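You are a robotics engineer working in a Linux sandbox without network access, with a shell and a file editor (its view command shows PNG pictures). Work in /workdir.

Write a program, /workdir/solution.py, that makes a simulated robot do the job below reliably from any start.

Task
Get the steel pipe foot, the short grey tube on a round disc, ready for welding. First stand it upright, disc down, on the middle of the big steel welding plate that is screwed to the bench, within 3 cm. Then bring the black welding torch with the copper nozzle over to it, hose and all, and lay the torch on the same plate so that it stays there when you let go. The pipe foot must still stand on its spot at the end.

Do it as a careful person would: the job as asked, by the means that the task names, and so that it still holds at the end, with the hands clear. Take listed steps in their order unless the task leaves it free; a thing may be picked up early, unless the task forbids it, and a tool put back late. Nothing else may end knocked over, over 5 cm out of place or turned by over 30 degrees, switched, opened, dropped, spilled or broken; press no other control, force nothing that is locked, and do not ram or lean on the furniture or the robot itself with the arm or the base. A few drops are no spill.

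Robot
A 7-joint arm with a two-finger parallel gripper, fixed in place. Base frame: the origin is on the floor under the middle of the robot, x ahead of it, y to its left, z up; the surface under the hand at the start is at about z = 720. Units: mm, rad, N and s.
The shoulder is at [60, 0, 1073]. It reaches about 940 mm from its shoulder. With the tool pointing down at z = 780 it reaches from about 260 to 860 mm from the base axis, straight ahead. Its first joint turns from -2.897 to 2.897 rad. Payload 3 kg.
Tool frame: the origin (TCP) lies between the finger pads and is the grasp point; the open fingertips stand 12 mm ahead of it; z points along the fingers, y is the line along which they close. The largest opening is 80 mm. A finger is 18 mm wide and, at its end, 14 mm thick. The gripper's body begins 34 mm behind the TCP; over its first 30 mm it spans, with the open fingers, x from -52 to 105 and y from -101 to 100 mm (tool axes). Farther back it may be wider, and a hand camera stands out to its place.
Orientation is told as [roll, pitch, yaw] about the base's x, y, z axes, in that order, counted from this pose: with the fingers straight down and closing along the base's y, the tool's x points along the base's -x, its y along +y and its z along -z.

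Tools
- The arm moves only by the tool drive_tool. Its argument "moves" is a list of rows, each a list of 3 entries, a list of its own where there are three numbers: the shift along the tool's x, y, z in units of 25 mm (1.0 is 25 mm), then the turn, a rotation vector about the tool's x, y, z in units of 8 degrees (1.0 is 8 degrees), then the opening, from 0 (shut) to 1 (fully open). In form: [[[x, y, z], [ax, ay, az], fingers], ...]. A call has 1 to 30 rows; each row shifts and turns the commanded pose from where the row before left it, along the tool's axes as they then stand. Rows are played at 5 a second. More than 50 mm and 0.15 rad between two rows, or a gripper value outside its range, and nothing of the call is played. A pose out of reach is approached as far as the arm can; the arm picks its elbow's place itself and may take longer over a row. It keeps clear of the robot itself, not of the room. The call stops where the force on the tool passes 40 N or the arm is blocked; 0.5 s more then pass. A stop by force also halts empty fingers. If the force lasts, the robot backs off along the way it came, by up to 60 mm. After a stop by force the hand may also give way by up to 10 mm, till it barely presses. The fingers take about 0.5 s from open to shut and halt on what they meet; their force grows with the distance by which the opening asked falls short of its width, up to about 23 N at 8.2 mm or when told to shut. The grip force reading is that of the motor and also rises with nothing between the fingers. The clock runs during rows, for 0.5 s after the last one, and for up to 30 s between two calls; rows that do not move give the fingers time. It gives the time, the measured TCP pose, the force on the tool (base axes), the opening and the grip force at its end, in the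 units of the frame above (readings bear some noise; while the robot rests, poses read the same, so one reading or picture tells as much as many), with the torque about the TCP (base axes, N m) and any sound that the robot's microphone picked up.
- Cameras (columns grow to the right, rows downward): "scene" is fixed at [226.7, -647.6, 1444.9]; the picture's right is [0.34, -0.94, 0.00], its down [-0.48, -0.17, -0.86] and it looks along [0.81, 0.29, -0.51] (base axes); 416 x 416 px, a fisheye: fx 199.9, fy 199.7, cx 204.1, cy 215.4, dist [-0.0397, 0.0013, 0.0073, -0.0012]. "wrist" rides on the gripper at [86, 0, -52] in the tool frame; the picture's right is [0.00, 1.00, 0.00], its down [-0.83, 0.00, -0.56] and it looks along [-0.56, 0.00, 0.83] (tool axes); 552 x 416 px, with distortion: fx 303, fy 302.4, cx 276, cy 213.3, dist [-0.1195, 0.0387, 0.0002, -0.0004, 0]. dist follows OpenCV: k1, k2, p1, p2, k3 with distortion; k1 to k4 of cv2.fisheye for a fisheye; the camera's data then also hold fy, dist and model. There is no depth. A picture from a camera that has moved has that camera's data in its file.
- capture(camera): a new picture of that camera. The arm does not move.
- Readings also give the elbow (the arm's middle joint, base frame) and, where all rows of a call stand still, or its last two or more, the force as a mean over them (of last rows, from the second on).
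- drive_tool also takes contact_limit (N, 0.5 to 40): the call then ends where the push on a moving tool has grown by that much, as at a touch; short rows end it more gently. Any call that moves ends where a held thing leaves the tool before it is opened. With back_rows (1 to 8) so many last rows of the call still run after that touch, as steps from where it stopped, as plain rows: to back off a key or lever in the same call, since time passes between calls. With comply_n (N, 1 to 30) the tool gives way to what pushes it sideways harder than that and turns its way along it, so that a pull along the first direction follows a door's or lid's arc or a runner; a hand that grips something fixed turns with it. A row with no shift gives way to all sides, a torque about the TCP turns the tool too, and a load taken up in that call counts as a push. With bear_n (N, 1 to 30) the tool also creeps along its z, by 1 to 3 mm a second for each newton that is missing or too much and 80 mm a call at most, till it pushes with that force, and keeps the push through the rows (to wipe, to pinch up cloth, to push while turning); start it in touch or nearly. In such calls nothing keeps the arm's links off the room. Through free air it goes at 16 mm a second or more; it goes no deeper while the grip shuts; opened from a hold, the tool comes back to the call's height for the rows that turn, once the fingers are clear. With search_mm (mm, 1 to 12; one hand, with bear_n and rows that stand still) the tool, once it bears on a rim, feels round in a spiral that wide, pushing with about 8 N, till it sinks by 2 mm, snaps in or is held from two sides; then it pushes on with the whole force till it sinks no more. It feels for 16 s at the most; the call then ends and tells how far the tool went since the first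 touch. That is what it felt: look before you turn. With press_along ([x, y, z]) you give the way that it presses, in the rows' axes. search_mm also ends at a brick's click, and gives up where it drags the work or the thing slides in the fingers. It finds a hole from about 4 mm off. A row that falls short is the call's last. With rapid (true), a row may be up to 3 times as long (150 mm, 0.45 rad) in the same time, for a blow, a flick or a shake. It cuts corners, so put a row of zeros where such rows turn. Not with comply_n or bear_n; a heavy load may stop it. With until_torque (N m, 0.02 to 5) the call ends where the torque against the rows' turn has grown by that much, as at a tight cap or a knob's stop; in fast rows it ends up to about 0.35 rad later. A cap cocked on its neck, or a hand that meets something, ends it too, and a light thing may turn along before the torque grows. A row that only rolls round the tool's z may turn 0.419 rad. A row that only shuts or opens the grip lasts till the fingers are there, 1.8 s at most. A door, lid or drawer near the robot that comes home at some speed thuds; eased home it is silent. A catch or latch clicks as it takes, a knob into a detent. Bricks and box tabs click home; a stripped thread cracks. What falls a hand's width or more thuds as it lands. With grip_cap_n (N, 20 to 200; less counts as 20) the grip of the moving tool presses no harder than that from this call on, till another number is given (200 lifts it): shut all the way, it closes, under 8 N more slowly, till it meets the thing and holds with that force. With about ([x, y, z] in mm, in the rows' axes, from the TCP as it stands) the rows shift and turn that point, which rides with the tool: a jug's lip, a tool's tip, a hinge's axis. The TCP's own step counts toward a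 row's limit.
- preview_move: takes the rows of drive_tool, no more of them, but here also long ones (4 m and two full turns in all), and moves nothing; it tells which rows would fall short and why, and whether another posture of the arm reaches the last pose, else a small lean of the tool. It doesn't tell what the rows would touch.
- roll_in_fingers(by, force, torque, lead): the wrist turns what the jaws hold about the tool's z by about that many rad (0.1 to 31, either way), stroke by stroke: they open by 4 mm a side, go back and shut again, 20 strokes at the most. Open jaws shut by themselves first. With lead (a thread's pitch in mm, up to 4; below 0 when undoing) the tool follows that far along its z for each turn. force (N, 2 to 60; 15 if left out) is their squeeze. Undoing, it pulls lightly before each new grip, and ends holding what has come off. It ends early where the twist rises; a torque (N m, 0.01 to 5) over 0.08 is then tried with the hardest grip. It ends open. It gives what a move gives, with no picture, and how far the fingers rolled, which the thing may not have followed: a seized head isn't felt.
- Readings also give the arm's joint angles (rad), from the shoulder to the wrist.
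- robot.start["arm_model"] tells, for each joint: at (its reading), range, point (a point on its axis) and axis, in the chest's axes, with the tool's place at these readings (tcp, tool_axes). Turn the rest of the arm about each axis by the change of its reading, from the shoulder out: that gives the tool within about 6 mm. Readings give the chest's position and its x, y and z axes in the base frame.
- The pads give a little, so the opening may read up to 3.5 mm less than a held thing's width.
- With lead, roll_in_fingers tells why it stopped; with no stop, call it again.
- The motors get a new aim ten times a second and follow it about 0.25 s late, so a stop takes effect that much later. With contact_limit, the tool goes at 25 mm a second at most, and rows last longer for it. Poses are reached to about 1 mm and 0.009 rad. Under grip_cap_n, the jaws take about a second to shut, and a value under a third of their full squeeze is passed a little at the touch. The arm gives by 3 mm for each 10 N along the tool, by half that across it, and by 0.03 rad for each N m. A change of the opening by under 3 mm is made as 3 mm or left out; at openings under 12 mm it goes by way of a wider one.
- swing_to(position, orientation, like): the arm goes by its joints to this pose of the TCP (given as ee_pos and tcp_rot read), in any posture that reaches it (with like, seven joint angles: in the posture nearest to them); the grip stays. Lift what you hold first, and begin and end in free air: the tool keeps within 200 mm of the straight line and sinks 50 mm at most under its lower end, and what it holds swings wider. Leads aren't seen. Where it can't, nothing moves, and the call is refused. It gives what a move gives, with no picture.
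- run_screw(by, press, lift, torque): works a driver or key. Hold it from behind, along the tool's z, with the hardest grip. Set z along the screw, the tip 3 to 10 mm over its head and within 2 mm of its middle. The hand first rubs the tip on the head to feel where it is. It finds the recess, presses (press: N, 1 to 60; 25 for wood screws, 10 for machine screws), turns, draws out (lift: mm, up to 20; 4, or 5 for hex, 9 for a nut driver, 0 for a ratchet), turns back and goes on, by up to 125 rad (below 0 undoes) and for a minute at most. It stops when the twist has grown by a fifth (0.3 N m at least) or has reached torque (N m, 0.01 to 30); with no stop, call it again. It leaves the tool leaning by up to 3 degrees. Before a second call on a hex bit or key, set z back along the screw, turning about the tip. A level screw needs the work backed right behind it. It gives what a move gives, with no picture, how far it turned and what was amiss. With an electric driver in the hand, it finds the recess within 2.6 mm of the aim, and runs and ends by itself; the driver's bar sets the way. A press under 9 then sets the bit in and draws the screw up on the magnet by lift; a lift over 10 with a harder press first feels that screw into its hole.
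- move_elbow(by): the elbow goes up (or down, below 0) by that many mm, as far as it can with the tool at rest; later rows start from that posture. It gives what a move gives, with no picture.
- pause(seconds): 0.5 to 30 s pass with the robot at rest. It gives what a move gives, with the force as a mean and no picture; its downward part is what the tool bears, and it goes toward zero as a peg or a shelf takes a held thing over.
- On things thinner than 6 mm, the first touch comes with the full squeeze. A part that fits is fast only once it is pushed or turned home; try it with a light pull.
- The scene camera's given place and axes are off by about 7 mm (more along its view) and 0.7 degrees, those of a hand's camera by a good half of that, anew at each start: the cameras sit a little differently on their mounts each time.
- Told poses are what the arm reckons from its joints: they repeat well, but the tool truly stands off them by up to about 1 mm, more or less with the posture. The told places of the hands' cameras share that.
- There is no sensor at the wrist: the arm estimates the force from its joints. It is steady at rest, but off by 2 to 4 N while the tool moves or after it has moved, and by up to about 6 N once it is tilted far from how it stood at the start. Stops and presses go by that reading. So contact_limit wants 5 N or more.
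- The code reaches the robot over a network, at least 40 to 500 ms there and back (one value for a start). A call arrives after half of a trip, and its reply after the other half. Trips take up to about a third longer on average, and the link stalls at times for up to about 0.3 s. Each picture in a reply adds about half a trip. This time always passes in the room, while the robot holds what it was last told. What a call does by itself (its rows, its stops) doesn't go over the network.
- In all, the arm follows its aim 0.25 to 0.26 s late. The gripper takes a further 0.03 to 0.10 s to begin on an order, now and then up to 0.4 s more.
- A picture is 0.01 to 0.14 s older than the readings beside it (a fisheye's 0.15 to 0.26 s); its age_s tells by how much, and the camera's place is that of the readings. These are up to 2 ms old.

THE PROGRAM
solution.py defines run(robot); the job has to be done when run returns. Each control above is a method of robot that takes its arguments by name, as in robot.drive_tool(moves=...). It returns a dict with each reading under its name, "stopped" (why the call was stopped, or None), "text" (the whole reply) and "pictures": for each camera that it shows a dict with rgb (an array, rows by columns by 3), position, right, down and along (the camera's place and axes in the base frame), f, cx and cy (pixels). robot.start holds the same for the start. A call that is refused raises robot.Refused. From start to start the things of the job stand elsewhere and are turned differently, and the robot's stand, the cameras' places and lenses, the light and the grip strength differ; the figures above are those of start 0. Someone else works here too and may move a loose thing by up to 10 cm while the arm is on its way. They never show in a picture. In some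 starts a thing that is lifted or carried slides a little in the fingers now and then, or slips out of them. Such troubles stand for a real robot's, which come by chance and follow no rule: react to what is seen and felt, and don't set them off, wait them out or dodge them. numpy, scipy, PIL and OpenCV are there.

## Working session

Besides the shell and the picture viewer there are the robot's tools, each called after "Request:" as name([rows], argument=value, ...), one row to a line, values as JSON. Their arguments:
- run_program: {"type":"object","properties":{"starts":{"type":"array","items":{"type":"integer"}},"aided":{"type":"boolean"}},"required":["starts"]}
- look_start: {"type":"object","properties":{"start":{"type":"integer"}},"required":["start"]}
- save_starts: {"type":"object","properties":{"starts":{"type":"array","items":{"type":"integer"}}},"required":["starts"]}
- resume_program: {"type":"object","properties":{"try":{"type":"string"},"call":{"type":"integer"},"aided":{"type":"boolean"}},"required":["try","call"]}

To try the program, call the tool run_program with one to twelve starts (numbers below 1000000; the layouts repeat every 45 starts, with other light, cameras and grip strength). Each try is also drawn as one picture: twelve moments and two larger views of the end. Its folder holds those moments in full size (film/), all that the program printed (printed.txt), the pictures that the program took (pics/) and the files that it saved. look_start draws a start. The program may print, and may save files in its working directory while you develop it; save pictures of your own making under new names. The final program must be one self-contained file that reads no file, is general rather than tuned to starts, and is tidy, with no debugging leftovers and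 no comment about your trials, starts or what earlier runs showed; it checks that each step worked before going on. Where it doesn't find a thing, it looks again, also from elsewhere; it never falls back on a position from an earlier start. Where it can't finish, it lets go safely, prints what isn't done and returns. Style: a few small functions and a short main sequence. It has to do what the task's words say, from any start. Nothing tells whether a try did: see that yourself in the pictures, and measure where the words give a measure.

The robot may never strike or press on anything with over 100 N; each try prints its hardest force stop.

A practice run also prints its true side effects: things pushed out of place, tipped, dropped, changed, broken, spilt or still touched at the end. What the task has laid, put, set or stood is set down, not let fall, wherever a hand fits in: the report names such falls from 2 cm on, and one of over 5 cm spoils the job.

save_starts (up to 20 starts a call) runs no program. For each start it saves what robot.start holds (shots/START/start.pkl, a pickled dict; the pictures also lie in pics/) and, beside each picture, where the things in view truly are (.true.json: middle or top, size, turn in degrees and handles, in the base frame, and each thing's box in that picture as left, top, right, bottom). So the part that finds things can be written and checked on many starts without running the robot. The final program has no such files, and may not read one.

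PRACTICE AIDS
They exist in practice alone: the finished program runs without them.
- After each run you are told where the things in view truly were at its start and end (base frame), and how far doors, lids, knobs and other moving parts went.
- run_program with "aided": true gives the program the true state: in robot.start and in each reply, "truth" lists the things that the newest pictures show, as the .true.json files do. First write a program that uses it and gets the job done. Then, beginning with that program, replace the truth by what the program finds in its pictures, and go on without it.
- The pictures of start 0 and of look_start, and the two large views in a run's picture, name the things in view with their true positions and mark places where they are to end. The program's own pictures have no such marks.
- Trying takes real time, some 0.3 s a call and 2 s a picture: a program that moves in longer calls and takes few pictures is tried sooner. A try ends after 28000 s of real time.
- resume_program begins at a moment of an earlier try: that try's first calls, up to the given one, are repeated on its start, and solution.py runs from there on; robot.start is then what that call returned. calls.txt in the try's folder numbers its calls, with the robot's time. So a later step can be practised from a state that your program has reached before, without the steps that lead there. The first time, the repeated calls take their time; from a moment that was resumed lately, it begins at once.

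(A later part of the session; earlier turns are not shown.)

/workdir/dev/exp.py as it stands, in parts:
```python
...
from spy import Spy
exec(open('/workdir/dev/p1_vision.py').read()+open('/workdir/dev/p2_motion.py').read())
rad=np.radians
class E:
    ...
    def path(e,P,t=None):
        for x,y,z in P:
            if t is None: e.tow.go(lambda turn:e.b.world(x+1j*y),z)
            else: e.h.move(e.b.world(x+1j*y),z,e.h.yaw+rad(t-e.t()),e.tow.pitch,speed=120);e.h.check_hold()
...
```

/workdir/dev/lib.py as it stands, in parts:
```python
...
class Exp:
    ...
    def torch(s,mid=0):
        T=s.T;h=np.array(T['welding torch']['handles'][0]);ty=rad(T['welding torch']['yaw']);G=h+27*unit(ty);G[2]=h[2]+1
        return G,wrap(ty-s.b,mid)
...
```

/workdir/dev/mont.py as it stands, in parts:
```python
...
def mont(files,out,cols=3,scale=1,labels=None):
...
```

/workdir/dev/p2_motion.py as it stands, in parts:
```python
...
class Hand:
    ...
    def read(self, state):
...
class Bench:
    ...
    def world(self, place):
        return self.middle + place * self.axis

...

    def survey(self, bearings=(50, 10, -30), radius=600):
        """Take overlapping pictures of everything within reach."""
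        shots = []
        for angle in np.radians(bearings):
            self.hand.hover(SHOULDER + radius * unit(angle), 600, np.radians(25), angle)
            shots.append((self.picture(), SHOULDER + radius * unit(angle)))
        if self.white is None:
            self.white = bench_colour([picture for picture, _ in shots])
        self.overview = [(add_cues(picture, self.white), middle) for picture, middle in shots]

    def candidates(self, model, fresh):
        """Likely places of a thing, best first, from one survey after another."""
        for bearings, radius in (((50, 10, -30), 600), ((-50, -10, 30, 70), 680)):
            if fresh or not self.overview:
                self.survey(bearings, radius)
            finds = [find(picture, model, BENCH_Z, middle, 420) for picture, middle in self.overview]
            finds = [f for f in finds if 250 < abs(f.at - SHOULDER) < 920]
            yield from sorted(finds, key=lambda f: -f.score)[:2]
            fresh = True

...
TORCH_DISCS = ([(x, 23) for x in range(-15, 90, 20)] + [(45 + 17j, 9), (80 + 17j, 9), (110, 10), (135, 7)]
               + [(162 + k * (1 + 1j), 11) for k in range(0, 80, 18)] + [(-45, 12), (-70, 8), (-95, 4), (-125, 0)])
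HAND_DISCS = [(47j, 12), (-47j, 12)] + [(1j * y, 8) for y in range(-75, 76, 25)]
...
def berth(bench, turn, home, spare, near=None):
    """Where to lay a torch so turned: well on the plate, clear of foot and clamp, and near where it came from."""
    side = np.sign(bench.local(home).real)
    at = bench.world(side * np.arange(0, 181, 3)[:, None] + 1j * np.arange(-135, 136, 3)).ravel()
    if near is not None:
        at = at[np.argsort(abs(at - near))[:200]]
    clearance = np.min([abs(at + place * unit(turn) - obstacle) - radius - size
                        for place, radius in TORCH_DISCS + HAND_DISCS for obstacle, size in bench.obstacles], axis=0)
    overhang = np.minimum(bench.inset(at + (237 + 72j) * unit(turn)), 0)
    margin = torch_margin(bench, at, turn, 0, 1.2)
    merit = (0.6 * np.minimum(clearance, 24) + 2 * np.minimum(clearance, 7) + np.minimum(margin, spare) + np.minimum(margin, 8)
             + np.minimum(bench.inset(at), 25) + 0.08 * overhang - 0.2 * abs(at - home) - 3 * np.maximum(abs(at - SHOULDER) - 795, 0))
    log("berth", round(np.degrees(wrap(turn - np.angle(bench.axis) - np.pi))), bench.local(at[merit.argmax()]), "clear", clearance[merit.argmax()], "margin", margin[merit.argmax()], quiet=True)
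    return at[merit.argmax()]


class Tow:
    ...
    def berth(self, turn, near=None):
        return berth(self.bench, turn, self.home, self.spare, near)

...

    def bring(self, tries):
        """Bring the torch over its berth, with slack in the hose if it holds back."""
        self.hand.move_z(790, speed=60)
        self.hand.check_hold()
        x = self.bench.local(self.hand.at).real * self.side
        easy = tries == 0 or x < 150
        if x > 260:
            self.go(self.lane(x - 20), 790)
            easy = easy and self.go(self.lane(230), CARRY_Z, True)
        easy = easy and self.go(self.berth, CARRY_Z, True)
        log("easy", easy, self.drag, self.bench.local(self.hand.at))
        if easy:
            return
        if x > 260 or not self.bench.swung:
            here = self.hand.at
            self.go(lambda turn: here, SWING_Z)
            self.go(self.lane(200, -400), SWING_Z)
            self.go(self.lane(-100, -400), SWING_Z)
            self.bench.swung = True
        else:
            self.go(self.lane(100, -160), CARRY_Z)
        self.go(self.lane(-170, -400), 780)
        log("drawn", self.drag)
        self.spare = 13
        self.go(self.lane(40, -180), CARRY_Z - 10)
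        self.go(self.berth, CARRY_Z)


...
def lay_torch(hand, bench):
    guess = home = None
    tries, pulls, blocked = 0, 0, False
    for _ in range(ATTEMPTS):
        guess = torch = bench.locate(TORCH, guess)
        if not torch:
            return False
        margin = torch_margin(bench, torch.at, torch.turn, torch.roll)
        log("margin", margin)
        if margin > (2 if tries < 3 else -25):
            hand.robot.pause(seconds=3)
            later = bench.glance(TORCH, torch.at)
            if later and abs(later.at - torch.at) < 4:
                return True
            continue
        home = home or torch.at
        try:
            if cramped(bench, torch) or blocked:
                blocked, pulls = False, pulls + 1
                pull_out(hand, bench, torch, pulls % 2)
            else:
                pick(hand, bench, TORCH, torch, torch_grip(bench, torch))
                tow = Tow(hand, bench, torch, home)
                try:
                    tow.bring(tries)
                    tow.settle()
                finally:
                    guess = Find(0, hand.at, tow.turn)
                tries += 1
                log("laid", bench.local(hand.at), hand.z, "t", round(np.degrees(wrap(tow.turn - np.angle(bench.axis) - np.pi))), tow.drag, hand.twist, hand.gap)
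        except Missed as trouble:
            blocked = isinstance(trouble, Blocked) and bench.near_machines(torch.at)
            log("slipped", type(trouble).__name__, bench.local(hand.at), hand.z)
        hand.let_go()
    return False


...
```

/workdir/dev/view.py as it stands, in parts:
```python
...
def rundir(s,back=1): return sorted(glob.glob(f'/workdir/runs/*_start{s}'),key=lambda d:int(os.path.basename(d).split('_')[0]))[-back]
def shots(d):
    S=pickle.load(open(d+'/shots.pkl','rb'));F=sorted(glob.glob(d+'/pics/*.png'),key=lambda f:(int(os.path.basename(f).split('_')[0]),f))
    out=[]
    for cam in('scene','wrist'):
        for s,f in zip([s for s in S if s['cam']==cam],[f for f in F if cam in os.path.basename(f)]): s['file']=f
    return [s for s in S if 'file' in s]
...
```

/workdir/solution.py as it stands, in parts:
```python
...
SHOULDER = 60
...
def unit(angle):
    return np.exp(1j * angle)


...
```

Request:
run_program(starts=[42,9,11,12,13,15,17,18,20,22], aided=true)

```text
start 42: the program ran to its end; ended at 248 s after 137 calls; force stops 0; side effects: none; picture: runs/030_start42/film.png
truly, at the start (base frame, mm): steel pipe foot middle [455.0, 262.0, 747.0], turned -39.0 degrees; welding plate top [650.0, 340.0, 732.0], turned -90.0 degrees; welding torch middle [546.0, -304.0, 735.0], turned -25.0 degrees; pliers middle [652.0, 577.0, 728.0], turned 5.0 degrees
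truly, at the end (base frame, mm): steel pipe foot middle [658.0, 340.0, 759.0], turned -13.0 degrees; welding plate top [650.0, 340.0, 732.0], turned -90.0 degrees; welding torch middle [614.0, 248.0, 781.0], turned 160.0 degrees
truly, parts that move: drive wheel turns from 0 (shut) to 360 (open) degrees: 0 at the start, 0 to 0 on the way, 0 at the end; torch trigger slides from 0 (shut) to 5 (open) mm: -0 at the start, -0 to -0 on the way, -0 at the end; welder power switch turns from 0 (shut) to 90 (open) degrees: 90 at the start, 90 to 90 on the way, 90 at the end; bench grinder stop button slides from 0 (shut) to 5 (open) mm: -0 at the start, -0 to -0 on the way, -0 at the end; bench grinder start button slides from 0 (shut) to 5 (open) mm: -0 at the start, -0 to -0 on the way, -0 at the end; spool lid turns from 0 (shut) to 100 (open) degrees: -0 at the start, -0 to -0 on the way, -0 at the end; trigger mode switch turns from 0 (shut) to 90 (open) degrees: 0 at the start, 0 to 0 on the way, 0 at the end; upper bench drawer slides from 0 (shut) to 360 (open) mm: 0 at the start, 0 to 0 on the way, 0 at the end

start 9: the program ran to its end; ended at 116 s after 65 calls; force stops 0; side effects: none; picture: runs/030_start9/film.png
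truly, at the start (base frame, mm): steel pipe foot middle [464.0, 402.0, 747.0], turned -134.0 degrees; welding plate top [467.0, 665.0, 732.0], turned -45.0 degrees; welding torch middle [732.0, 242.0, 735.0], turned 136.0 degrees; torch trigger middle [712.0, 250.0, 735.0], slid to -0.0 (shut 0.0, open 5.0); earth magnet middle [654.0, 617.0, 755.0], turned -70.0 degrees; drive wheel middle [824.0, 449.0, 850.0], turned to 0.0 degrees (shut 0.0, open 360.0)
truly, at the end (base frame, mm): steel pipe foot middle [471.0, 664.0, 759.0], turned -121.0 degrees; welding plate top [467.0, 665.0, 732.0], turned -45.0 degrees; welding torch middle [499.0, 502.0, 747.0], turned 53.0 degrees
truly, parts that move: torch trigger slides from 0 (shut) to 5 (open) mm: -0 at the start, -0 to -0 on the way, -0 at the end; drive wheel turns from 0 (shut) to 360 (open) degrees: 0 at the start, 0 to 0 on the way, 0 at the end; bench grinder start button slides from 0 (shut) to 5 (open) mm: -0 at the start, -0 to -0 on the way, -0 at the end; bench grinder stop button slides from 0 (shut) to 5 (open) mm: -0 at the start, -0 to -0 on the way, -0 at the end

start 11: the program ran to its end; ended at 242 s after 212 calls; force stops 0; side effects: pipe foot tipped; picture: runs/030_start11/film.png
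truly, at the start (base frame, mm): steel pipe foot middle [410.0, 359.0, 747.0], turned -168.0 degrees; welding plate top [537.0, 594.0, 732.0], turned -45.0 degrees; welding torch middle [714.0, 58.0, 735.0], turned -168.0 degrees
truly, at the end (base frame, mm): steel pipe foot middle [410.0, 404.0, 745.0], turned 89.0 degrees; welding plate top [537.0, 594.0, 732.0], turned -45.0 degrees; welding torch middle [714.0, 58.0, 735.0], turned -168.0 degrees
truly, parts that move: torch trigger slides from 0 (shut) to 5 (open) mm: -0 at the start, -0 to -0 on the way, -0 at the end; drive wheel turns from 0 (shut) to 360 (open) degrees: 0 at the start, 0 to 0 on the way, 0 at the end; current dial turns from -60 (shut) to 60 (open) degrees: 0 at the start, 0 to 0 on the way, 0 at the end; bench grinder stop button slides from 0 (shut) to 5 (open) mm: -0 at the start, -0 to -0 on the way, -0 at the end; bench grinder start button slides from 0 (shut) to 5 (open) mm: -0 at the start, -0 to -0 on the way, -0 at the end; bench scale tare button slides from 0 (shut) to 2 (open) mm: -0 at the start, -0 to -0 on the way, -0 at the end
Not done: the pipe foot is not on the plate's middle, and the torch was not brought.

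start 12: the program ran to its end; ended at 51 s after 36 calls; force stops 0; side effects: none; picture: runs/030_start12/film.png
truly, at the start (base frame, mm): steel pipe foot middle [271.0, 262.0, 747.0], turned 154.0 degrees; welding plate top [502.0, 559.0, 732.0], turned -45.0 degrees; welding torch middle [563.0, 147.0, 735.0], turned 18.0 degrees; torch trigger middle [579.0, 161.0, 735.0], slid to -0.0 (shut 0.0, open 5.0); earth magnet middle [689.0, 511.0, 755.0], turned -70.0 degrees
truly, at the end (base frame, mm): steel pipe foot middle [271.0, 262.0, 747.0], turned 154.0 degrees; welding plate top [502.0, 559.0, 732.0], turned -45.0 degrees; welding torch middle [563.0, 147.0, 735.0], turned 18.0 degrees
truly, parts that move: torch trigger slides from 0 (shut) to 5 (open) mm: -0 at the start, -0 to -0 on the way, -0 at the end; drive wheel turns from 0 (shut) to 360 (open) degrees: 0 at the start, 0 to 0 on the way, 0 at the end; bench grinder start button slides from 0 (shut) to 5 (open) mm: -0 at the start, -0 to -0 on the way, -0 at the end; bench grinder stop button slides from 0 (shut) to 5 (open) mm: -0 at the start, -0 to -0 on the way, -0 at the end
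Not done: the pipe foot is not on the plate's middle, and the torch was not brought.

start 13: the program ran to its end; ended at 149 s after 67 calls; force stops 0; side effects: none; picture: runs/030_start13/film.png
truly, at the start (base frame, mm): steel pipe foot middle [332.0, 333.0, 747.0], turned -171.0 degrees; welding plate top [502.0, 700.0, 732.0], turned -45.0 degrees; welding torch middle [825.0, 269.0, 735.0], turned 146.0 degrees; torch hose middle [728.0, 1.0, 726.0]
truly, at the end (base frame, mm): steel pipe foot middle [507.0, 700.0, 759.0], turned -165.0 degrees; welding plate top [502.0, 700.0, 732.0], turned -45.0 degrees; welding torch middle [531.0, 629.0, 747.0], turned -146.0 degrees
truly, parts that move: drive wheel turns from 0 (shut) to 360 (open) degrees: 0 at the start, 0 to 0 on the way, 0 at the end; welder power switch turns from 0 (shut) to 90 (open) degrees: 90 at the start, 90 to 90 on the way, 90 at the end; torch trigger slides from 0 (shut) to 5 (open) mm: -0 at the start, -0 to -0 on the way, -0 at the end; bench grinder start button slides from 0 (shut) to 5 (open) mm: -0 at the start, -0 to -0 on the way, -0 at the end; bench grinder stop button slides from 0 (shut) to 5 (open) mm: -0 at the start, -0 to -0 on the way, -0 at the end

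start 15: the program ran to its end; ended at 121 s after 75 calls; force stops 0; side effects: none; picture: runs/030_start15/film.png
truly, at the start (base frame, mm): steel pipe foot middle [561.0, -120.0, 747.0], turned 19.0 degrees; welding plate top [850.0, 40.0, 732.0], turned -90.0 degrees; welding torch middle [601.0, -387.0, 735.0], turned 118.0 degrees; torch trigger middle [584.0, -373.0, 735.0], slid to -0.0 (shut 0.0, open 5.0)
truly, at the end (base frame, mm): steel pipe foot middle [853.0, 36.0, 759.0], turned 42.0 degrees; welding plate top [850.0, 40.0, 732.0], turned -90.0 degrees; welding torch middle [806.0, -28.0, 745.0], turned 166.0 degrees
truly, parts that move: torch trigger slides from 0 (shut) to 5 (open) mm: -0 at the start, -0 to -0 on the way, -0 at the end; drive wheel turns from 0 (shut) to 360 (open) degrees: 0 at the start, 0 to 0 on the way, 0 at the end; bench grinder start button slides from 0 (shut) to 5 (open) mm: -0 at the start, -0 to -0 on the way, -0 at the end; bench grinder stop button slides from 0 (shut) to 5 (open) mm: -0 at the start, -0 to -0 on the way, -0 at the end

start 17: the program ran to its end; ended at 347 s after 204 calls; force stops 0; side effects: none; picture: runs/030_start17/film.png
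truly, at the start (base frame, mm): steel pipe foot middle [268.0, 302.0, 747.0], turned 34.0 degrees; welding plate top [467.0, 594.0, 732.0], turned -45.0 degrees; welding torch middle [647.0, 236.0, 735.0], turned 112.0 degrees; torch trigger middle [631.0, 252.0, 736.0], slid to -0.0 (shut 0.0, open 5.0); earth magnet middle [654.0, 546.0, 755.0], turned -70.0 degrees; drive wheel middle [824.0, 378.0, 850.0], turned to 0.0 degrees (shut 0.0, open 360.0)
truly, at the end (base frame, mm): steel pipe foot middle [479.0, 594.0, 759.0], turned 41.0 degrees; welding plate top [467.0, 594.0, 732.0], turned -45.0 degrees; welding torch middle [515.0, 377.0, 745.0], turned 38.0 degrees
truly, parts that move: torch trigger slides from 0 (shut) to 5 (open) mm: -0 at the start, -0 to -0 on the way, -0 at the end; drive wheel turns from 0 (shut) to 360 (open) degrees: 0 at the start, 0 to 0 on the way, 0 at the end; bench grinder start button slides from 0 (shut) to 5 (open) mm: -0 at the start, -0 to -0 on the way, -0 at the end; bench grinder stop button slides from 0 (shut) to 5 (open) mm: -0 at the start, -0 to -0 on the way, -0 at the end

start 18: the program ran to its end; ended at 143 s after 90 calls; force stops 0; side effects: none; picture: runs/030_start18/film.png
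truly, at the start (base frame, mm): steel pipe foot middle [328.0, 496.0, 747.0], turned -141.0 degrees; welding plate top [502.0, 700.0, 732.0], turned -45.0 degrees; welding torch middle [527.0, 182.0, 735.0], turned -46.0 degrees
truly, at the end (base frame, mm): steel pipe foot middle [508.0, 701.0, 759.0], turned -146.0 degrees; welding plate top [502.0, 700.0, 732.0], turned -45.0 degrees; welding torch middle [486.0, 559.0, 747.0], turned -61.0 degrees
truly, parts that move: drive wheel turns from 0 (shut) to 360 (open) degrees: 0 at the start, 0 to 0 on the way, 0 at the end; torch trigger slides from 0 (shut) to 5 (open) mm: -0 at the start, -0 to -0 on the way, -0 at the end; welder power switch turns from 0 (shut) to 90 (open) degrees: 90 at the start, 90 to 90 on the way, 90 at the end; current dial turns from -60 (shut) to 60 (open) degrees: 0 at the start, 0 to 0 on the way, 0 at the end; bench scale tare button slides from 0 (shut) to 2 (open) mm: -0 at the start, -0 to -0 on the way, -0 at the end

start 20: the program ran to its end; ended at 112 s after 65 calls; force stops 0; side effects: none; picture: runs/030_start20/film.png
truly, at the start (base frame, mm): steel pipe foot middle [286.0, 448.0, 747.0], turned 50.0 degrees; welding plate top [466.0, 665.0, 732.0], turned -45.0 degrees; welding torch middle [553.0, 240.0, 735.0], turned -165.0 degrees
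truly, at the end (base frame, mm): steel pipe foot middle [470.0, 668.0, 759.0], turned 45.0 degrees; welding plate top [466.0, 665.0, 732.0], turned -45.0 degrees; welding torch middle [491.0, 594.0, 745.0], turned -146.0 degrees
truly, parts that move: torch trigger slides from 0 (shut) to 5 (open) mm: -0 at the start, -0 to -0 on the way, -0 at the end; bench grinder start button slides from 0 (shut) to 5 (open) mm: -0 at the start, -0 to -0 on the way, -0 at the end; drive wheel turns from 0 (shut) to 360 (open) degrees: 0 at the start, 0 to 0 on the way, 0 at the end

start 22: the program ran to its end; ended at 163 s after 96 calls; force stops 0; side effects: none; picture: runs/030_start22/film.png
truly, at the start (base frame, mm): steel pipe foot middle [347.0, 245.0, 747.0], turned -140.0 degrees; welding plate top [502.0, 629.0, 732.0], turned -45.0 degrees; welding torch middle [558.0, 272.0, 735.0], turned -23.0 degrees
truly, at the end (base frame, mm): steel pipe foot middle [509.0, 628.0, 759.0], turned -148.0 degrees; welding plate top [502.0, 629.0, 732.0], turned -45.0 degrees; welding torch middle [498.0, 479.0, 742.0], turned -33.0 degrees
truly, parts that move: torch trigger slides from 0 (shut) to 5 (open) mm: -0 at the start, -0 to -0 on the way, -0 at the end; drive wheel turns from 0 (shut) to 360 (open) degrees: 0 at the start, 0 to 0 on the way, 0 at the end
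```

```bash
cd /workdir/dev; ./res 42 9 11 12 13 15 17 18 20 22
```

```text
== 42: [grip (639,-33) z720 t65];slipped Missed (633,-155) 790 [grip (642,-124) z723 t78 tilt12 centre (655,-204) foot (-10,-3)];[grip (646,-125) z720 t78];slipped Blocked (642,-127) 760 [grip (647,-118) z728 t69 tilt55 centre (635,-195) foot (-10,-3)];[grip (647,-118) z728 t69 tilt55];easy False 10.1 (1,102);drawn 4.9;laid (58,-123) 745 t -105 -0.50 -0.36 29.9;margin 29.6;END [grip (65,-120) z738 t-110 tilt70 centre (82,-46) foot (-10,-2)];rag (-9,6) a5; el1179
== 9: [grip (401,-152) z720 t-179];easy True 0.88 (67,-32);laid (87,-31) 750 t 100 1.7 0.00 33.8;margin 20.4;END [grip (87,-32) t98 tilt1 centre (128,-103)];rag (2,5) a5; el1143
== 11: END [grip (477,-344) z720 t-123 centre (494,-264) foot (35,-234) tilt109];rag (15,5) a5; el1096
== 12: END [grip (332,-178) z720 t63 centre (324,-258) foot (37,-383)];rag (-9,-1) a4; el1091
== 13: [grip (454,-130) z720 t-169];easy True 0.11 (45,-123);laid (75,-123) 749 t -101 0.25 -0.17 33.8;margin 36.1;END [grip (75,-120) t-101 centre (61,-40)];rag (-12,4) a4; el1096
== 15: [grip (364,-321) z720 t-152];easy True 2.8 (45,-123);laid (68,-123) 750 t -101 -1.1 -0.25 33.8;margin 21.0;END [grip (67,-134) z734 t-104 tilt9 centre (58,-54)];rag (-36,1) a0; el1154
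== 17: [grip (288,-133) z722 t157 tilt2];easy False 6.9 (99,-3);drawn 8.2;laid (150,-47) 761 t 78 0.00 0.28 33.8;margin -16.9 [grip (158,-43) z739 t79 tilt13 centre (171,-123)];easy False 1.9 (154,-45);drawn 7.6;laid (59,3) 761 t 53 4.3 -0.08 34.6;[grip (225,-40) z728 t115 tilt6];easy False 1.1 (219,-44);drawn 6.3;laid (150,-51) 751 t 81 0.04 0.16 33.8;margin -21.1 [grip (157,-51) z739 t83 tilt12 centre (177,-130)];END [grip (157,-51) z739 t83 tilt12 centre (177,-130)];rag (66,16) a22; el1179
== 18: [grip (451,-330) z720 t-1];easy False 3.5 (259,-130);drawn 4.1;laid (162,-111) 749 t -16 2.5 0.06 34.0;margin 10.0;END [grip (159,-113) t-16 centre (78,-121)];rag (-11,20) a0; el1101
== 20: [grip (340,-330) z720 t-120];easy True 1.1 (104,-123);laid (76,-123) 748 t -101 -0.85 -0.13 34.0;margin 34.4;END [grip (71,-123) z734 t-101 tilt9 centre (58,-43)];rag (-31,2) a4; el1161
== 22: [grip (340,-167) z720 t22];easy False 4.5 (267,-130);drawn 3.9;laid (161,-72) 747 t 11 0.85 0.04 34.0;margin 10.3;END [grip (162,-77) z738 t12 tilt24 centre (93,-119)];rag (-0,0) a3; el1103
```

```bash
cd /workdir/dev; ./lg 11 1 34 | grep -v capture | sed 's/ M \[[^]]*\]//;s/ q7 [^ ]*//;s/| T .* F \[/| F [/' | cut -c1-130 | sed -n '6,24p'; SKIP=xx ./res 12; python3 - <<'EOF'
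from view import *
S=[x for x in shots(rundir(12)) if x['cam']=='wrist'];T=[x for x in shots(rundir(11)) if x['cam']=='wrist']
mont([x['file'] for x in S[1:3]+S[5:8]+T[7:8]],'t.png',3,.75,['12']*5+['11'])
EOF
```

```text
RESULT plate s1.73 err(11,8)-0
RESULT clamp s0.95 (141,82)
14s   [402,343,978] [0,0,45] F [0.7,-0.9,-0.8] g 80 el 1394   | F [410,359,747] 0
15s   [403,342,902] [0,0,45] F [-0.4,0.1,1.1] g 80 el 1380   | F [410,359,747] 0
RESULT glance foot s3.04 err(8,-2)
17s   [384,322,906] [0,-18,45] F [-0.8,-1.1,-0.3] g 80 el 1391   | F [410,359,747] 0
21s   [404,345,810] [0,-18,45] F [-0.3,-0.5,0.6] g 80 el 1341   | F [410,359,747] 0
RESULT glance foot s2.27 err(4,-4)
26s   [418,355,756] [0,-18,45] F [-0.1,-0.7,0.3] g 80 el 1299   | F [410,359,747] 0
27s   [418,355,756] [0,-18,45] F [0.7,-0.7,0.2] g 32.6 el 1299   | F [416,353,748] 0
29s   [418,356,806] [0,-18,45] F [0.6,-1.9,-0.5] g 0 el 1334 row 3: the held thing left the tool; the commanded pose is   | F [396
30s   [418,356,806] [0,-18,45] F [0.5,-1.8,-0.4] g 80 el 1334   | F [396,359,747] 0
32s   [417,356,880] [0,-18,45] F [1.1,-0.4,-0.4] g 80 el 1371   | F [396,359,747] 0
33s   [398,335,901] [0,0,45] F [0.5,-0.7,0.8] g 80 el 1382   | F [396,359,747] 0
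RESULT glance foot s3.05 err(9,-2)
34s   [371,322,907] [0,-18,46] F [0.0,-1.4,-0.3] g 80 el 1393   | F [396,359,747] 0
39s   [392,344,810] [0,-18,46] F [0.5,-0.9,0.9] g 80 el 1343   | F [396,359,747] 0
RESULT glance foot s2.33 err(5,-4)
44s   [404,357,757] [0,-18,46] F [0.3,0.2,-0.5] g 80 el 1301   | F [396,359,747] 0
== 12: plate s1.74 err(-3,-8)-0;clamp s0.95 (151,82);foot s1.43 err(522,-63);foot s1.45 err(236,-374);foot s1.36 err(493,-44);foot s1.46 err(250,-387);END [grip (332,-178) z720 t63 centre (324,-258) foot (37,-383)];rag (-9,-1) a4; el1091
```

View /workdir/dev/t.png

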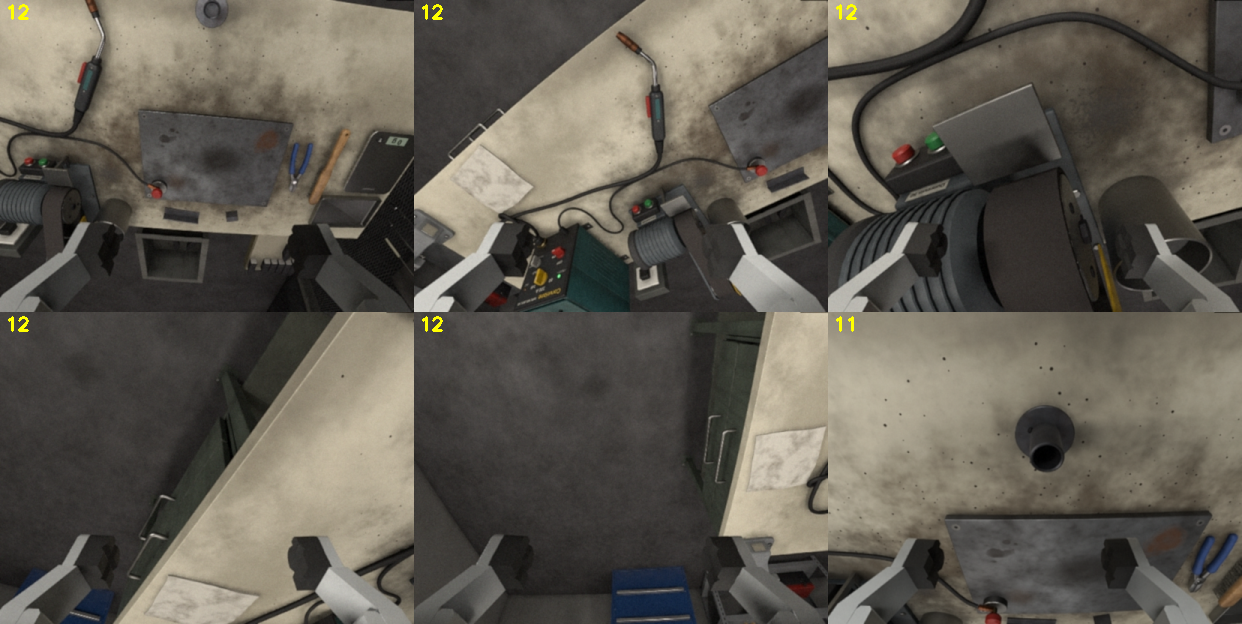

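```bash
cd /workdir/dev; ./lg 11 26 44 | grep -v capture | sed 's/ M \[[^]]*\]//;s/ q7 [^ ]*//;s/| T .* F \[/| F [/;s/the commanded pose is//' | cut -c1-150; python3 - <<'EOF'
import glob,re,numpy as np
D={}
for f in glob.glob('/workdir/runs/0[23][0-9]_start*/log.txt'):
    for m in re.finditer(r'glance (foot|torch) s([\d.]+) err\((-?\d+),(-?\d+)\)',open(f).read()):
        e=np.hypot(int(m.group(3)),int(m.group(4)));D.setdefault((m.group(1),bool(e<20)),[]).append((float(m.group(2)),f.split('/')[-2]))
for k,v in D.items(): v.sort();print(k,len(v),v[:7] if k[1] else v[-7:])
EOF
grep -h "left the tool" ../runs/0*/log.txt | wc -l; for f in ../runs/0*/log.txt; do python3 - $f <<'EOF'
import sys,re
L=open(sys.argv[1]).read().split('\n')
for i,l in enumerate(L):
    if 'left the tool' in l and re.search(r'\[-?\d+, -1[789], ',l):
        print(sys.argv[1].split('/')[2],re.search(r'\[.*?\]',l).group(0),l[l.rfind('F ['):],end='; ')
EOF
done
```

```text
46s   [404,357,806] [0,-18,46] F [-0.2,-0.9,-0.2] g 0 el 1335 row 3: the held thing left the tool;    | F [400,362,747] 0
48s   [404,357,806] [0,-18,46] F [-0.1,-1.0,-0.4] g 80 el 1335   | F [400,362,747] 0
49s   [403,357,880] [0,-18,46] F [-0.3,-0.8,-1.8] g 80 el 1374   | F [400,362,747] 0
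50s   [384,337,902] [0,0,46] F [0.9,0.1,-1.0] g 80 el 1384   | F [400,362,747] 0
RESULT glance foot s3.12 err(7,-2)
51s   [373,325,906] [0,-18,46] F [-0.4,0.4,0.1] g 80 el 1392   | F [400,362,747] 0
56s   [395,347,811] [0,-18,46] F [-0.7,-1.4,-0.3] g 80 el 1342   | F [400,362,747] 0
RESULT glance foot s2.35 err(4,-5)
61s   [408,359,755] [0,-18,46] F [0.5,-1.3,-0.9] g 80 el 1298   | F [400,362,747] 0
62s   [408,359,755] [0,-18,46] F [0.4,-1.3,-0.8] g 32.3 el 1298   | F [405,356,747] 0
63s   [408,359,806] [0,-18,46] F [1.0,-1.2,-3.4] g 32.3 el 1334   | F [405,356,799] 0
64s   [459,439,806] [0,-18,47] F [-1.3,-0.6,1.2] g 0 el 1303 row 5: the held thing left the tool;    | F [424,392,747] 0
66s   [459,439,806] [0,-18,47] F [-1.6,-0.1,1.0] g 80 el 1303   | F [424,392,747] 0
67s   [459,438,880] [0,-18,47] F [-0.7,-0.8,-0.6] g 80 el 1341   | F [424,392,747] 0
68s   [440,418,902] [0,0,47] F [0.7,-1.2,-1.1] g 80 el 1350   | F [424,392,747] 0
RESULT glance foot s2.66 err(10,-1)
70s   [415,371,902] [0,0,47] F [-0.1,0.0,-0.2] g 80 el 1371   | F [424,392,747] 0
RESULT glance foot s2.97 err(8,-2)
71s   [398,355,906] [0,-18,47] F [1.3,1.4,-0.9] g 80 el 1384   | F [424,392,747] 0
('foot', True) 222 [(1.51, '022_start42'), (1.51, '022_start42'), (1.51, '022_start42'), (1.52, '022_start42'), (1.52, '022_start42'), (1.52, '022_start42'), (1.52, '022_start42')]
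('torch', True) 234 [(1.31, '025_start42'), (1.31, '025_start42'), (1.54, '025_start42'), (1.54, '026_start38'), (1.59, '022_start42'), (1.62, '025_start42'), (1.63, '022_start42')]
('foot', False) 85 [(1.99, '030_start11'), (1.99, '030_start11'), (2.0, '027_start42'), (2.0, '027_start42'), (2.01, '030_start11'), (2.03, '027_start42'), (2.18, '027_start42')]
('torch', False) 17 [(1.3, '025_start42'), (1.3, '025_start42'), (1.3, '025_start42'), (1.31, '025_start42'), (1.31, '025_start42'), (1.32, '025_start42'), (1.33, '025_start42')]
51
012_start33 [399, 389, 789] F [373, 337, 747] 0; 012_start33 [481, 557, 785] F [452, 501, 759] 0; 014_start133 [511, 504, 800] F [476, 451, 747] 0; 014_start133 [561, 587, 799] F [522, 529, 759] 0; 014_start133 [546, 565, 800] F [522, 532, 759] 0; 015_start19 [570, 386, 800] F [573, 347, 747] 0; 015_start33 [424, 322, 800] F [411, 274, 747] 0; 019_start46 [584, -22, 806] F [527, -56, 747] 0; 022_start34 [479, 597, 806] F [486, 555, 759] 0; 025_start27 [482, 499, 806] F [469, 408, 747] 0; 025_start27 [515, 630, 806] F [512, 618, 759] 0; 025_start34 [484, 460, 806] F [452, 400, 748] 0; 025_start41 [464, 463, 805] F [461, 397, 747] 0; 025_start41 [464, 393, 806] F [466, 393, 747] 0; 026_start38 [496, 444, 806] F [486, 388, 747] 0; 026_start42 [447, 353, 806] F [455, 345, 747] 0; 030_start11 [418, 356, 806] F [396, 359, 747] 0; 030_start11 [404, 357, 806] F [400, 362, 747] 0; 030_start11 [459, 439, 806] F [424, 392, 747] 0; 030_start11 [495, 492, 807] F [411, 404, 745] 109; 
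```

```bash
cd /workdir/dev; cat > ends.py <<'EOF'
from view import *
ims=[];L=[]
for s in sys.argv[1:]:
    S=[x for x in shots(rundir(s)) if x['cam']=='wrist']
    ims+=[S[-3]['file']];L+=[s]
mont(ims,'t.png',4,.62,L)
EOF
python3 ends.py 17 22 15 42; ./steps 17 1 16; grep berth ../runs/030_start17/log.txt | sed -n '1,12p' | cut -c14- | tr '\n' ';'; echo; ./steps 22 28 44
```

```text
(261,-130) 790 t 148 2.1 -0.25;(230,-148) 829 t 136 2.9 -0.37;(186,-110) 829 t 119 7.2 -0.65;(137,-77) 829 t 100 9.4 -0.93;(115,-60) 830 t 85 5.2 -0.30;(99,-3) 829 t 70 6.9 -0.48;easy False 6.9 (99,-3);(97,-2) 889 t 55 3.3 0.20;(100,-4) 947 t 62 5.5 -0.74;(98,-3) 999 t 46 6.4 -0.06;(111,-61) 1004 t 44 2.1 0.29;(125,-119) 1003 t 57 2.6 0.21;(141,-176) 1003 t 67 1.9 0.25;(155,-235) 1003 t 78 1.6 0.01;(171,-292) 1002 t 79 0.92 0.30;(186,-350) 1002 t 92 0.42 0.27;
136 (60,-3) clear 4.4 margin 10.2;119 (66,-27) clear 12.4 margin 18.2;100 (87,-33) clear 9.7 margin 18.3;85 (90,30) clear 8.7 margin 38.0;65 (150,-33) clear 18.3 margin 8.2;66 (147,-33) clear 13.8 margin 9.5;67 (144,-33) clear 9.0 margin 9.8;68 (144,-33) clear 7.1 margin 8.6;70 (144,-36) clear 6.5 margin 6.4;73 (75,30) clear 15.2 margin 70;76 (75,33) clear 17.3 margin 65;50 (153,-33) clear 40.3 margin 14.5;
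(83,-139) 823 t 18 0.85 0.04;(125,-97) 826 t 20 1.4 -0.18;(162,-60) 830 t 12 0.35 -0.02;(162,-60) 823 t 11 0.85 0.00;(162,-72) 830 t 11 0.57 -0.04;(161,-72) 822 t 9 -0.35 -0.08;(162,-72) 829 t 5 1.2 0.01;(163,-72) 825 t 6 0.57 0.05;(161,-78) 830 t 8 1.1 0.04;(162,-75) 800 t 9 0.14 0.01;(163,-73) 775 t 9 -0.07 0.13;(161,-72) 760 t 11 0.64 0.02;laid (161,-72) 747 t 11 0.85 0.04 34.0 ;
```

View /workdir/dev/t.png

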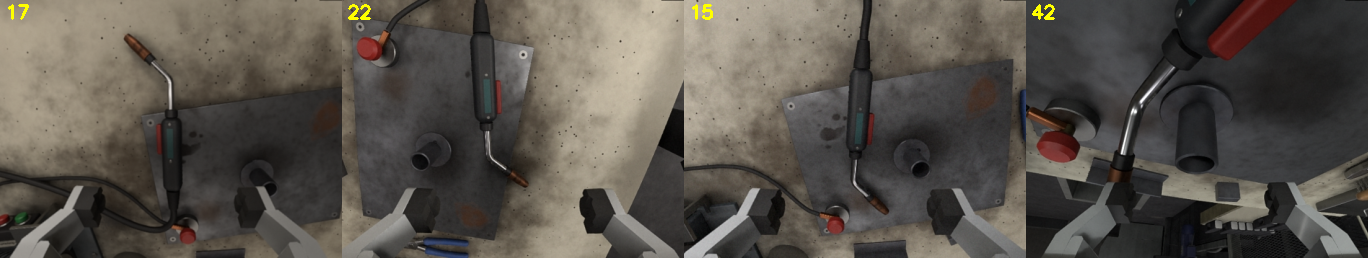

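```bash
cd /workdir/dev; python3 - <<'EOF'
s=open('p2_motion.py').read()
def rep(a,b,n=1):
    global s
    assert s.count(a)==n,(a,s.count(a)); s=s.replace(a,b)
rep("806","786",2)
rep("radius=600):","radius=570):")
rep("(((50, 10, -30), 600), ((-50, -10, 30, 70), 680))","(((50, 10, -30), 570), ((-30, 15, 60), 430), ((70, 30, -10, -50), 680))")
rep("if 250 < abs(f.at - SHOULDER) < 920","if 200 < abs(f.at - SHOULDER) < 920")
rep("np.arange(-135, 136, 3)","np.arange(-135, 0, 3)")
rep("(-70, 8), (-95, 4), (-125, 0)]","(-70, 6), (-95, -4), (-125, -16)]")
rep("+ 0.08 * overhang","+ 0.2 * overhang")
rep("np.minimum(margin, spare) + np.minimum(margin, 8)","np.minimum(margin, spare) + 2 * np.minimum(margin, 10)")
rep("def bring(self, tries):","def bring(self, slid):")
rep("easy = tries == 0 or x < 150","easy = not slid")
rep("tow.bring(tries)","tow.bring(slid)")
rep('''    guess = home = None
''','''    guess = home = laid = None
''')
rep('''        home = home or torch.at
''','''        home = home or torch.at
        slid = laid is not None and abs(torch.at - laid) > 15
''')
rep("                tries += 1\n","                tries, laid = tries + 1, hand.at\n")
open('p2_motion.py','w').write(s)
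EOF
./build; cat > berths.py <<'EOF'
import sys;sys.path.insert(0,'/workdir')
import solution as S,numpy as np
class B(S.Bench):
    def __init__(s): s.middle=500+640j;s.axis=S.unit(np.radians(-45));s.obstacles=[(s.world(-4-4j),28),(s.world(154+86j),30)]
b=B();S.log=lambda *a,**k:print(a[1],f"({a[2].real:.0f},{a[2].imag:.0f})",round(a[4]),round(a[6]),end='; ')
for t in range(-180,180,10): S.berth(b,np.radians(t+180-45),b.world(400-150j),int(sys.argv[1]))
EOF
python3 berths.py 20
```

```text
-180 (48,-108) 24 20; -170 (51,-114) 19 20; -160 (57,-120) 22 19; -150 (60,-123) 24 20; -140 (75,-123) 13 19; -130 (-0,-123) 16 28; -120 (24,-123) 24 30; -110 (54,-123) 24 32; -100 (81,-123) 25 34; -90 (108,-123) 25 34; -80 (135,-123) 27 20; -70 (138,-123) 29 21; -60 (144,-96) 25 20; -50 (147,-69) 25 20; -40 (150,-42) 25 21; -30 (153,-21) 18 20; -20 (156,-111) 13 19; -10 (156,-96) 25 19; 0 (156,-78) 35 21; 10 (156,-51) 26 21; 20 (153,-42) 25 22; 30 (153,-27) 24 20; 40 (150,-6) 24 21; 50 (147,-15) 25 20; 60 (144,-24) 19 19; 70 (138,-33) 8 10; 80 (111,-24) 5 20; 90 (105,-33) 9 15; 100 (87,-33) 9 18; 110 (75,-36) 19 19; 120 (63,-24) 8 20; 130 (63,-9) 7 11; 140 (3,-72) 8 14; 150 (18,-78) 14 20; 160 (30,-90) 25 22; 170 (39,-105) 26 20; 
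```

Request:
run_program(starts=[11,12,17,23,24,26,28,30,31,32], aided=true)

```text
start 11: the program ran to its end; ended at 174 s after 116 calls; force stops 0; side effects: pipe foot tipped; picture: runs/031_start11/film.png
truly, at the start (base frame, mm): steel pipe foot middle [410.0, 359.0, 747.0], turned -168.0 degrees; welding plate top [537.0, 594.0, 732.0], turned -45.0 degrees; welding torch middle [714.0, 58.0, 735.0], turned -168.0 degrees
truly, at the end (base frame, mm): steel pipe foot middle [538.0, 570.0, 757.0], turned 108.0 degrees; welding plate top [537.0, 594.0, 732.0], turned -45.0 degrees; welding torch middle [714.0, 58.0, 735.0], turned -168.0 degrees
truly, parts that move: torch trigger slides from 0 (shut) to 5 (open) mm: -0 at the start, -0 to -0 on the way, -0 at the end; drive wheel turns from 0 (shut) to 360 (open) degrees: 0 at the start, 0 to 0 on the way, 0 at the end; bench grinder stop button slides from 0 (shut) to 5 (open) mm: -0 at the start, -0 to -0 on the way, -0 at the end; welder power switch turns from 0 (shut) to 90 (open) degrees: 90 at the start, 90 to 90 on the way, 90 at the end; current dial turns from -60 (shut) to 60 (open) degrees: 0 at the start, 0 to 0 on the way, 0 at the end; bench grinder start button slides from 0 (shut) to 5 (open) mm: -0 at the start, -0 to -0 on the way, -0 at the end; bench scale tare button slides from 0 (shut) to 2 (open) mm: -0 at the start, -0 to -0 on the way, -0 at the end; spool lid turns from 0 (shut) to 100 (open) degrees: -0 at the start, -0 to -0 on the way, -0 at the end
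Not done: the pipe foot is not on the plate's middle, and the torch was not brought.

start 12: the program ran to its end; ended at 142 s after 89 calls; force stops 0; side effects: none; picture: runs/031_start12/film.png
truly, at the start (base frame, mm): steel pipe foot middle [271.0, 262.0, 747.0], turned 154.0 degrees; welding plate top [502.0, 559.0, 732.0], turned -45.0 degrees; welding torch middle [563.0, 147.0, 735.0], turned 18.0 degrees; torch trigger middle [579.0, 161.0, 735.0], slid to -0.0 (shut 0.0, open 5.0); earth magnet middle [689.0, 511.0, 755.0], turned -70.0 degrees
truly, at the end (base frame, mm): steel pipe foot middle [505.0, 562.0, 759.0], turned 142.0 degrees; welding plate top [502.0, 559.0, 732.0], turned -45.0 degrees; welding torch middle [531.0, 403.0, 747.0], turned -4.0 degrees
truly, parts that move: torch trigger slides from 0 (shut) to 5 (open) mm: -0 at the start, -0 to -0 on the way, -0 at the end; drive wheel turns from 0 (shut) to 360 (open) degrees: 0 at the start, 0 to 0 on the way, 0 at the end; bench grinder start button slides from 0 (shut) to 5 (open) mm: -0 at the start, -0 to -0 on the way, -0 at the end; bench grinder stop button slides from 0 (shut) to 5 (open) mm: -0 at the start, -0 to -0 on the way, -0 at the end

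start 17: the program ran to its end; ended at 359 s after 215 calls; force stops 0; side effects: none; picture: runs/031_start17/film.png
truly, at the start (base frame, mm): steel pipe foot middle [268.0, 302.0, 747.0], turned 34.0 degrees; welding plate top [467.0, 594.0, 732.0], turned -45.0 degrees; welding torch middle [647.0, 236.0, 735.0], turned 112.0 degrees; torch trigger middle [631.0, 252.0, 736.0], slid to -0.0 (shut 0.0, open 5.0); earth magnet middle [654.0, 546.0, 755.0], turned -70.0 degrees; drive wheel middle [824.0, 378.0, 850.0], turned to 0.0 degrees (shut 0.0, open 360.0)
truly, at the end (base frame, mm): steel pipe foot middle [479.0, 592.0, 759.0], turned 32.0 degrees; welding plate top [467.0, 594.0, 732.0], turned -45.0 degrees; welding torch middle [511.0, 400.0, 745.0], turned 32.0 degrees
truly, parts that move: torch trigger slides from 0 (shut) to 5 (open) mm: -0 at the start, -0 to -0 on the way, -0 at the end; drive wheel turns from 0 (shut) to 360 (open) degrees: 0 at the start, 0 to 0 on the way, 0 at the end; bench grinder start button slides from 0 (shut) to 5 (open) mm: -0 at the start, -0 to -0 on the way, -0 at the end; bench grinder stop button slides from 0 (shut) to 5 (open) mm: -0 at the start, -0 to -0 on the way, -0 at the end

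start 23: the program ran to its end; ended at 160 s after 99 calls; force stops 0; side effects: none; picture: runs/031_start23/film.png
truly, at the start (base frame, mm): steel pipe foot middle [487.0, 255.0, 747.0], turned -39.0 degrees; welding plate top [537.0, 594.0, 732.0], turned -45.0 degrees; welding torch middle [696.0, 181.0, 735.0], turned -88.0 degrees; pliers middle [371.0, 763.0, 728.0], turned 50.0 degrees
truly, at the end (base frame, mm): welding torch middle [595.0, 530.0, 747.0], turned -87.0 degrees
truly, parts that move: torch trigger slides from 0 (shut) to 5 (open) mm: -0 at the start, -0 to -0 on the way, -0 at the end; bench grinder start button slides from 0 (shut) to 5 (open) mm: -0 at the start, -0 to -0 on the way, -0 at the end; drive wheel turns from 0 (shut) to 360 (open) degrees: 0 at the start, 0 to 0 on the way, 0 at the end; bench grinder stop button slides from 0 (shut) to 5 (open) mm: -0 at the start, -0 to -0 on the way, -0 at the end; welder power switch turns from 0 (shut) to 90 (open) degrees: 90 at the start, 90 to 90 on the way, 90 at the end; current dial turns from -60 (shut) to 60 (open) degrees: 0 at the start, 0 to 0 on the way, 0 at the end

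start 24: the program ran to its end; ended at 110 s after 65 calls; force stops 0; side effects: none; picture: runs/031_start24/film.png
truly, at the start (base frame, mm): steel pipe foot middle [459.0, 289.0, 747.0], turned -101.0 degrees; welding plate top [537.0, 594.0, 732.0], turned -45.0 degrees; welding torch middle [726.0, 111.0, 735.0], turned -159.0 degrees
truly, at the end (base frame, mm): steel pipe foot middle [546.0, 594.0, 759.0], turned -85.0 degrees; welding plate top [537.0, 594.0, 732.0], turned -45.0 degrees; welding torch middle [581.0, 491.0, 745.0], turned -126.0 degrees
truly, parts that move: torch trigger slides from 0 (shut) to 5 (open) mm: -0 at the start, -0 to -0 on the way, -0 at the end; drive wheel turns from 0 (shut) to 360 (open) degrees: 0 at the start, 0 to 0 on the way, 0 at the end; bench grinder stop button slides from 0 (shut) to 5 (open) mm: -0 at the start, -0 to -0 on the way, -0 at the end; bench grinder start button slides from 0 (shut) to 5 (open) mm: -0 at the start, -0 to -0 on the way, -0 at the end

start 26: the program ran to its end; ended at 156 s after 93 calls; force stops 0; side effects: none; picture: runs/031_start26/film.png
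truly, at the start (base frame, mm): steel pipe foot middle [533.0, 262.0, 747.0], turned -52.0 degrees; welding plate top [502.0, 630.0, 732.0], turned -45.0 degrees; welding torch middle [667.0, 36.0, 735.0], turned -40.0 degrees; torch trigger middle [688.0, 29.0, 735.0], slid to -0.0 (shut 0.0, open 5.0)
truly, at the end (base frame, mm): steel pipe foot middle [512.0, 629.0, 759.0], turned -26.0 degrees; welding plate top [502.0, 630.0, 732.0], turned -45.0 degrees; welding torch middle [491.0, 489.0, 747.0], turned -70.0 degrees
truly, parts that move: torch trigger slides from 0 (shut) to 5 (open) mm: -0 at the start, -0 to -0 on the way, -0 at the end; drive wheel turns from 0 (shut) to 360 (open) degrees: 0 at the start, 0 to 0 on the way, 0 at the end; bench grinder start button slides from 0 (shut) to 5 (open) mm: -0 at the start, -0 to -0 on the way, -0 at the end; bench grinder stop button slides from 0 (shut) to 5 (open) mm: -0 at the start, -0 to -0 on the way, -0 at the end; current dial turns from -60 (shut) to 60 (open) degrees: 0 at the start, 0 to 0 on the way, 0 at the end; spool lid turns from 0 (shut) to 100 (open) degrees: -0 at the start, -0 to -0 on the way, -0 at the end; bench scale tare button slides from 0 (shut) to 2 (open) mm: -0 at the start, -0 to -0 on the way, -0 at the end

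start 28: the program ran to its end; ended at 112 s after 64 calls; force stops 0; side effects: none; picture: runs/031_start28/film.png
truly, at the start (base frame, mm): steel pipe foot middle [261.0, 405.0, 747.0], turned 31.0 degrees; welding plate top [466.0, 665.0, 732.0], turned -45.0 degrees; welding torch middle [704.0, 230.0, 735.0], turned 109.0 degrees; torch trigger middle [689.0, 247.0, 735.0], slid to -0.0 (shut 0.0, open 5.0); earth magnet middle [653.0, 617.0, 755.0], turned -70.0 degrees; drive wheel middle [824.0, 449.0, 850.0], turned to 0.0 degrees (shut 0.0, open 360.0)
truly, at the end (base frame, mm): steel pipe foot middle [478.0, 658.0, 759.0], turned 26.0 degrees; welding plate top [466.0, 665.0, 732.0], turned -45.0 degrees; welding torch middle [500.0, 492.0, 742.0], turned 39.0 degrees
truly, parts that move: torch trigger slides from 0 (shut) to 5 (open) mm: -0 at the start, -0 to -0 on the way, -0 at the end; drive wheel turns from 0 (shut) to 360 (open) degrees: 0 at the start, 0 to 0 on the way, 0 at the end; bench grinder start button slides from 0 (shut) to 5 (open) mm: -0 at the start, -0 to -0 on the way, -0 at the end; bench grinder stop button slides from 0 (shut) to 5 (open) mm: -0 at the start, -0 to -0 on the way, -0 at the end

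start 30: the program ran to its end; ended at 148 s after 94 calls; force stops 0; side effects: none; picture: runs/031_start30/film.png
truly, at the start (base frame, mm): steel pipe foot middle [385.0, 264.0, 747.0], turned -77.0 degrees; welding plate top [537.0, 594.0, 732.0], turned -45.0 degrees; welding torch middle [660.0, 192.0, 735.0], turned -99.0 degrees
truly, at the end (base frame, mm): steel pipe foot middle [542.0, 598.0, 759.0], turned -65.0 degrees; welding plate top [537.0, 594.0, 732.0], turned -45.0 degrees; welding torch middle [612.0, 530.0, 747.0], turned -86.0 degrees
truly, parts that move: torch trigger slides from 0 (shut) to 5 (open) mm: -0 at the start, -0 to -0 on the way, -0 at the end; drive wheel turns from 0 (shut) to 360 (open) degrees: 0 at the start, 0 to 0 on the way, 0 at the end; bench grinder start button slides from 0 (shut) to 5 (open) mm: -0 at the start, -0 to -0 on the way, -0 at the end; bench grinder stop button slides from 0 (shut) to 5 (open) mm: -0 at the start, -0 to -0 on the way, -0 at the end

start 31: the program ran to its end; ended at 153 s after 93 calls; force stops 0; side effects: none; picture: runs/031_start31/film.png
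truly, at the start (base frame, mm): steel pipe foot middle [326.0, 441.0, 747.0], turned -40.0 degrees; welding torch middle [650.0, 80.0, 735.0], turned -17.0 degrees; torch trigger middle [672.0, 83.0, 735.0], slid to -0.0 (shut 0.0, open 5.0)
truly, at the end (base frame, mm): steel pipe foot middle [584.0, 626.0, 759.0], turned -50.0 degrees; welding plate top [573.0, 629.0, 732.0], turned -45.0 degrees; welding torch middle [569.0, 480.0, 747.0], turned -48.0 degrees
truly, parts that move: torch trigger slides from 0 (shut) to 5 (open) mm: -0 at the start, -0 to -0 on the way, -0 at the end; bench scale tare button slides from 0 (shut) to 2 (open) mm: -0 at the start, -0 to -0 on the way, -0 at the end; welder power switch turns from 0 (shut) to 90 (open) degrees: 90 at the start, 90 to 90 on the way, 90 at the end; bench grinder stop button slides from 0 (shut) to 5 (open) mm: -0 at the start, -0 to -0 on the way, -0 at the end; upper bench drawer slides from 0 (shut) to 360 (open) mm: 0 at the start, 0 to 0 on the way, 0 at the end

start 32: the program ran to its end; ended at 196 s after 160 calls; force stops 0; side effects: none; picture: runs/031_start32/film.png
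truly, at the start (base frame, mm): steel pipe foot middle [420.0, -134.0, 747.0], turned 34.0 degrees; welding plate top [750.0, 90.0, 732.0], turned -90.0 degrees; welding torch middle [613.0, -496.0, 735.0], turned -172.0 degrees
truly, at the end (base frame, mm): steel pipe foot middle [757.0, 84.0, 759.0], turned 65.0 degrees; welding plate top [750.0, 90.0, 732.0], turned -90.0 degrees; welding torch middle [613.0, -496.0, 735.0], turned -172.0 degrees
truly, parts that move: torch trigger slides from 0 (shut) to 5 (open) mm: -0 at the start, -0 to -0 on the way, -0 at the end; drive wheel turns from 0 (shut) to 360 (open) degrees: 0 at the start, 0 to 0 on the way, 0 at the end; bench grinder start button slides from 0 (shut) to 5 (open) mm: -0 at the start, -0 to -0 on the way, -0 at the end; bench grinder stop button slides from 0 (shut) to 5 (open) mm: -0 at the start, -0 to -0 on the way, -0 at the end; spool lid turns from 0 (shut) to 100 (open) degrees: -0 at the start, -0 to -0 on the way, -0 at the end
Not done: the torch does not lie on the plate.
```

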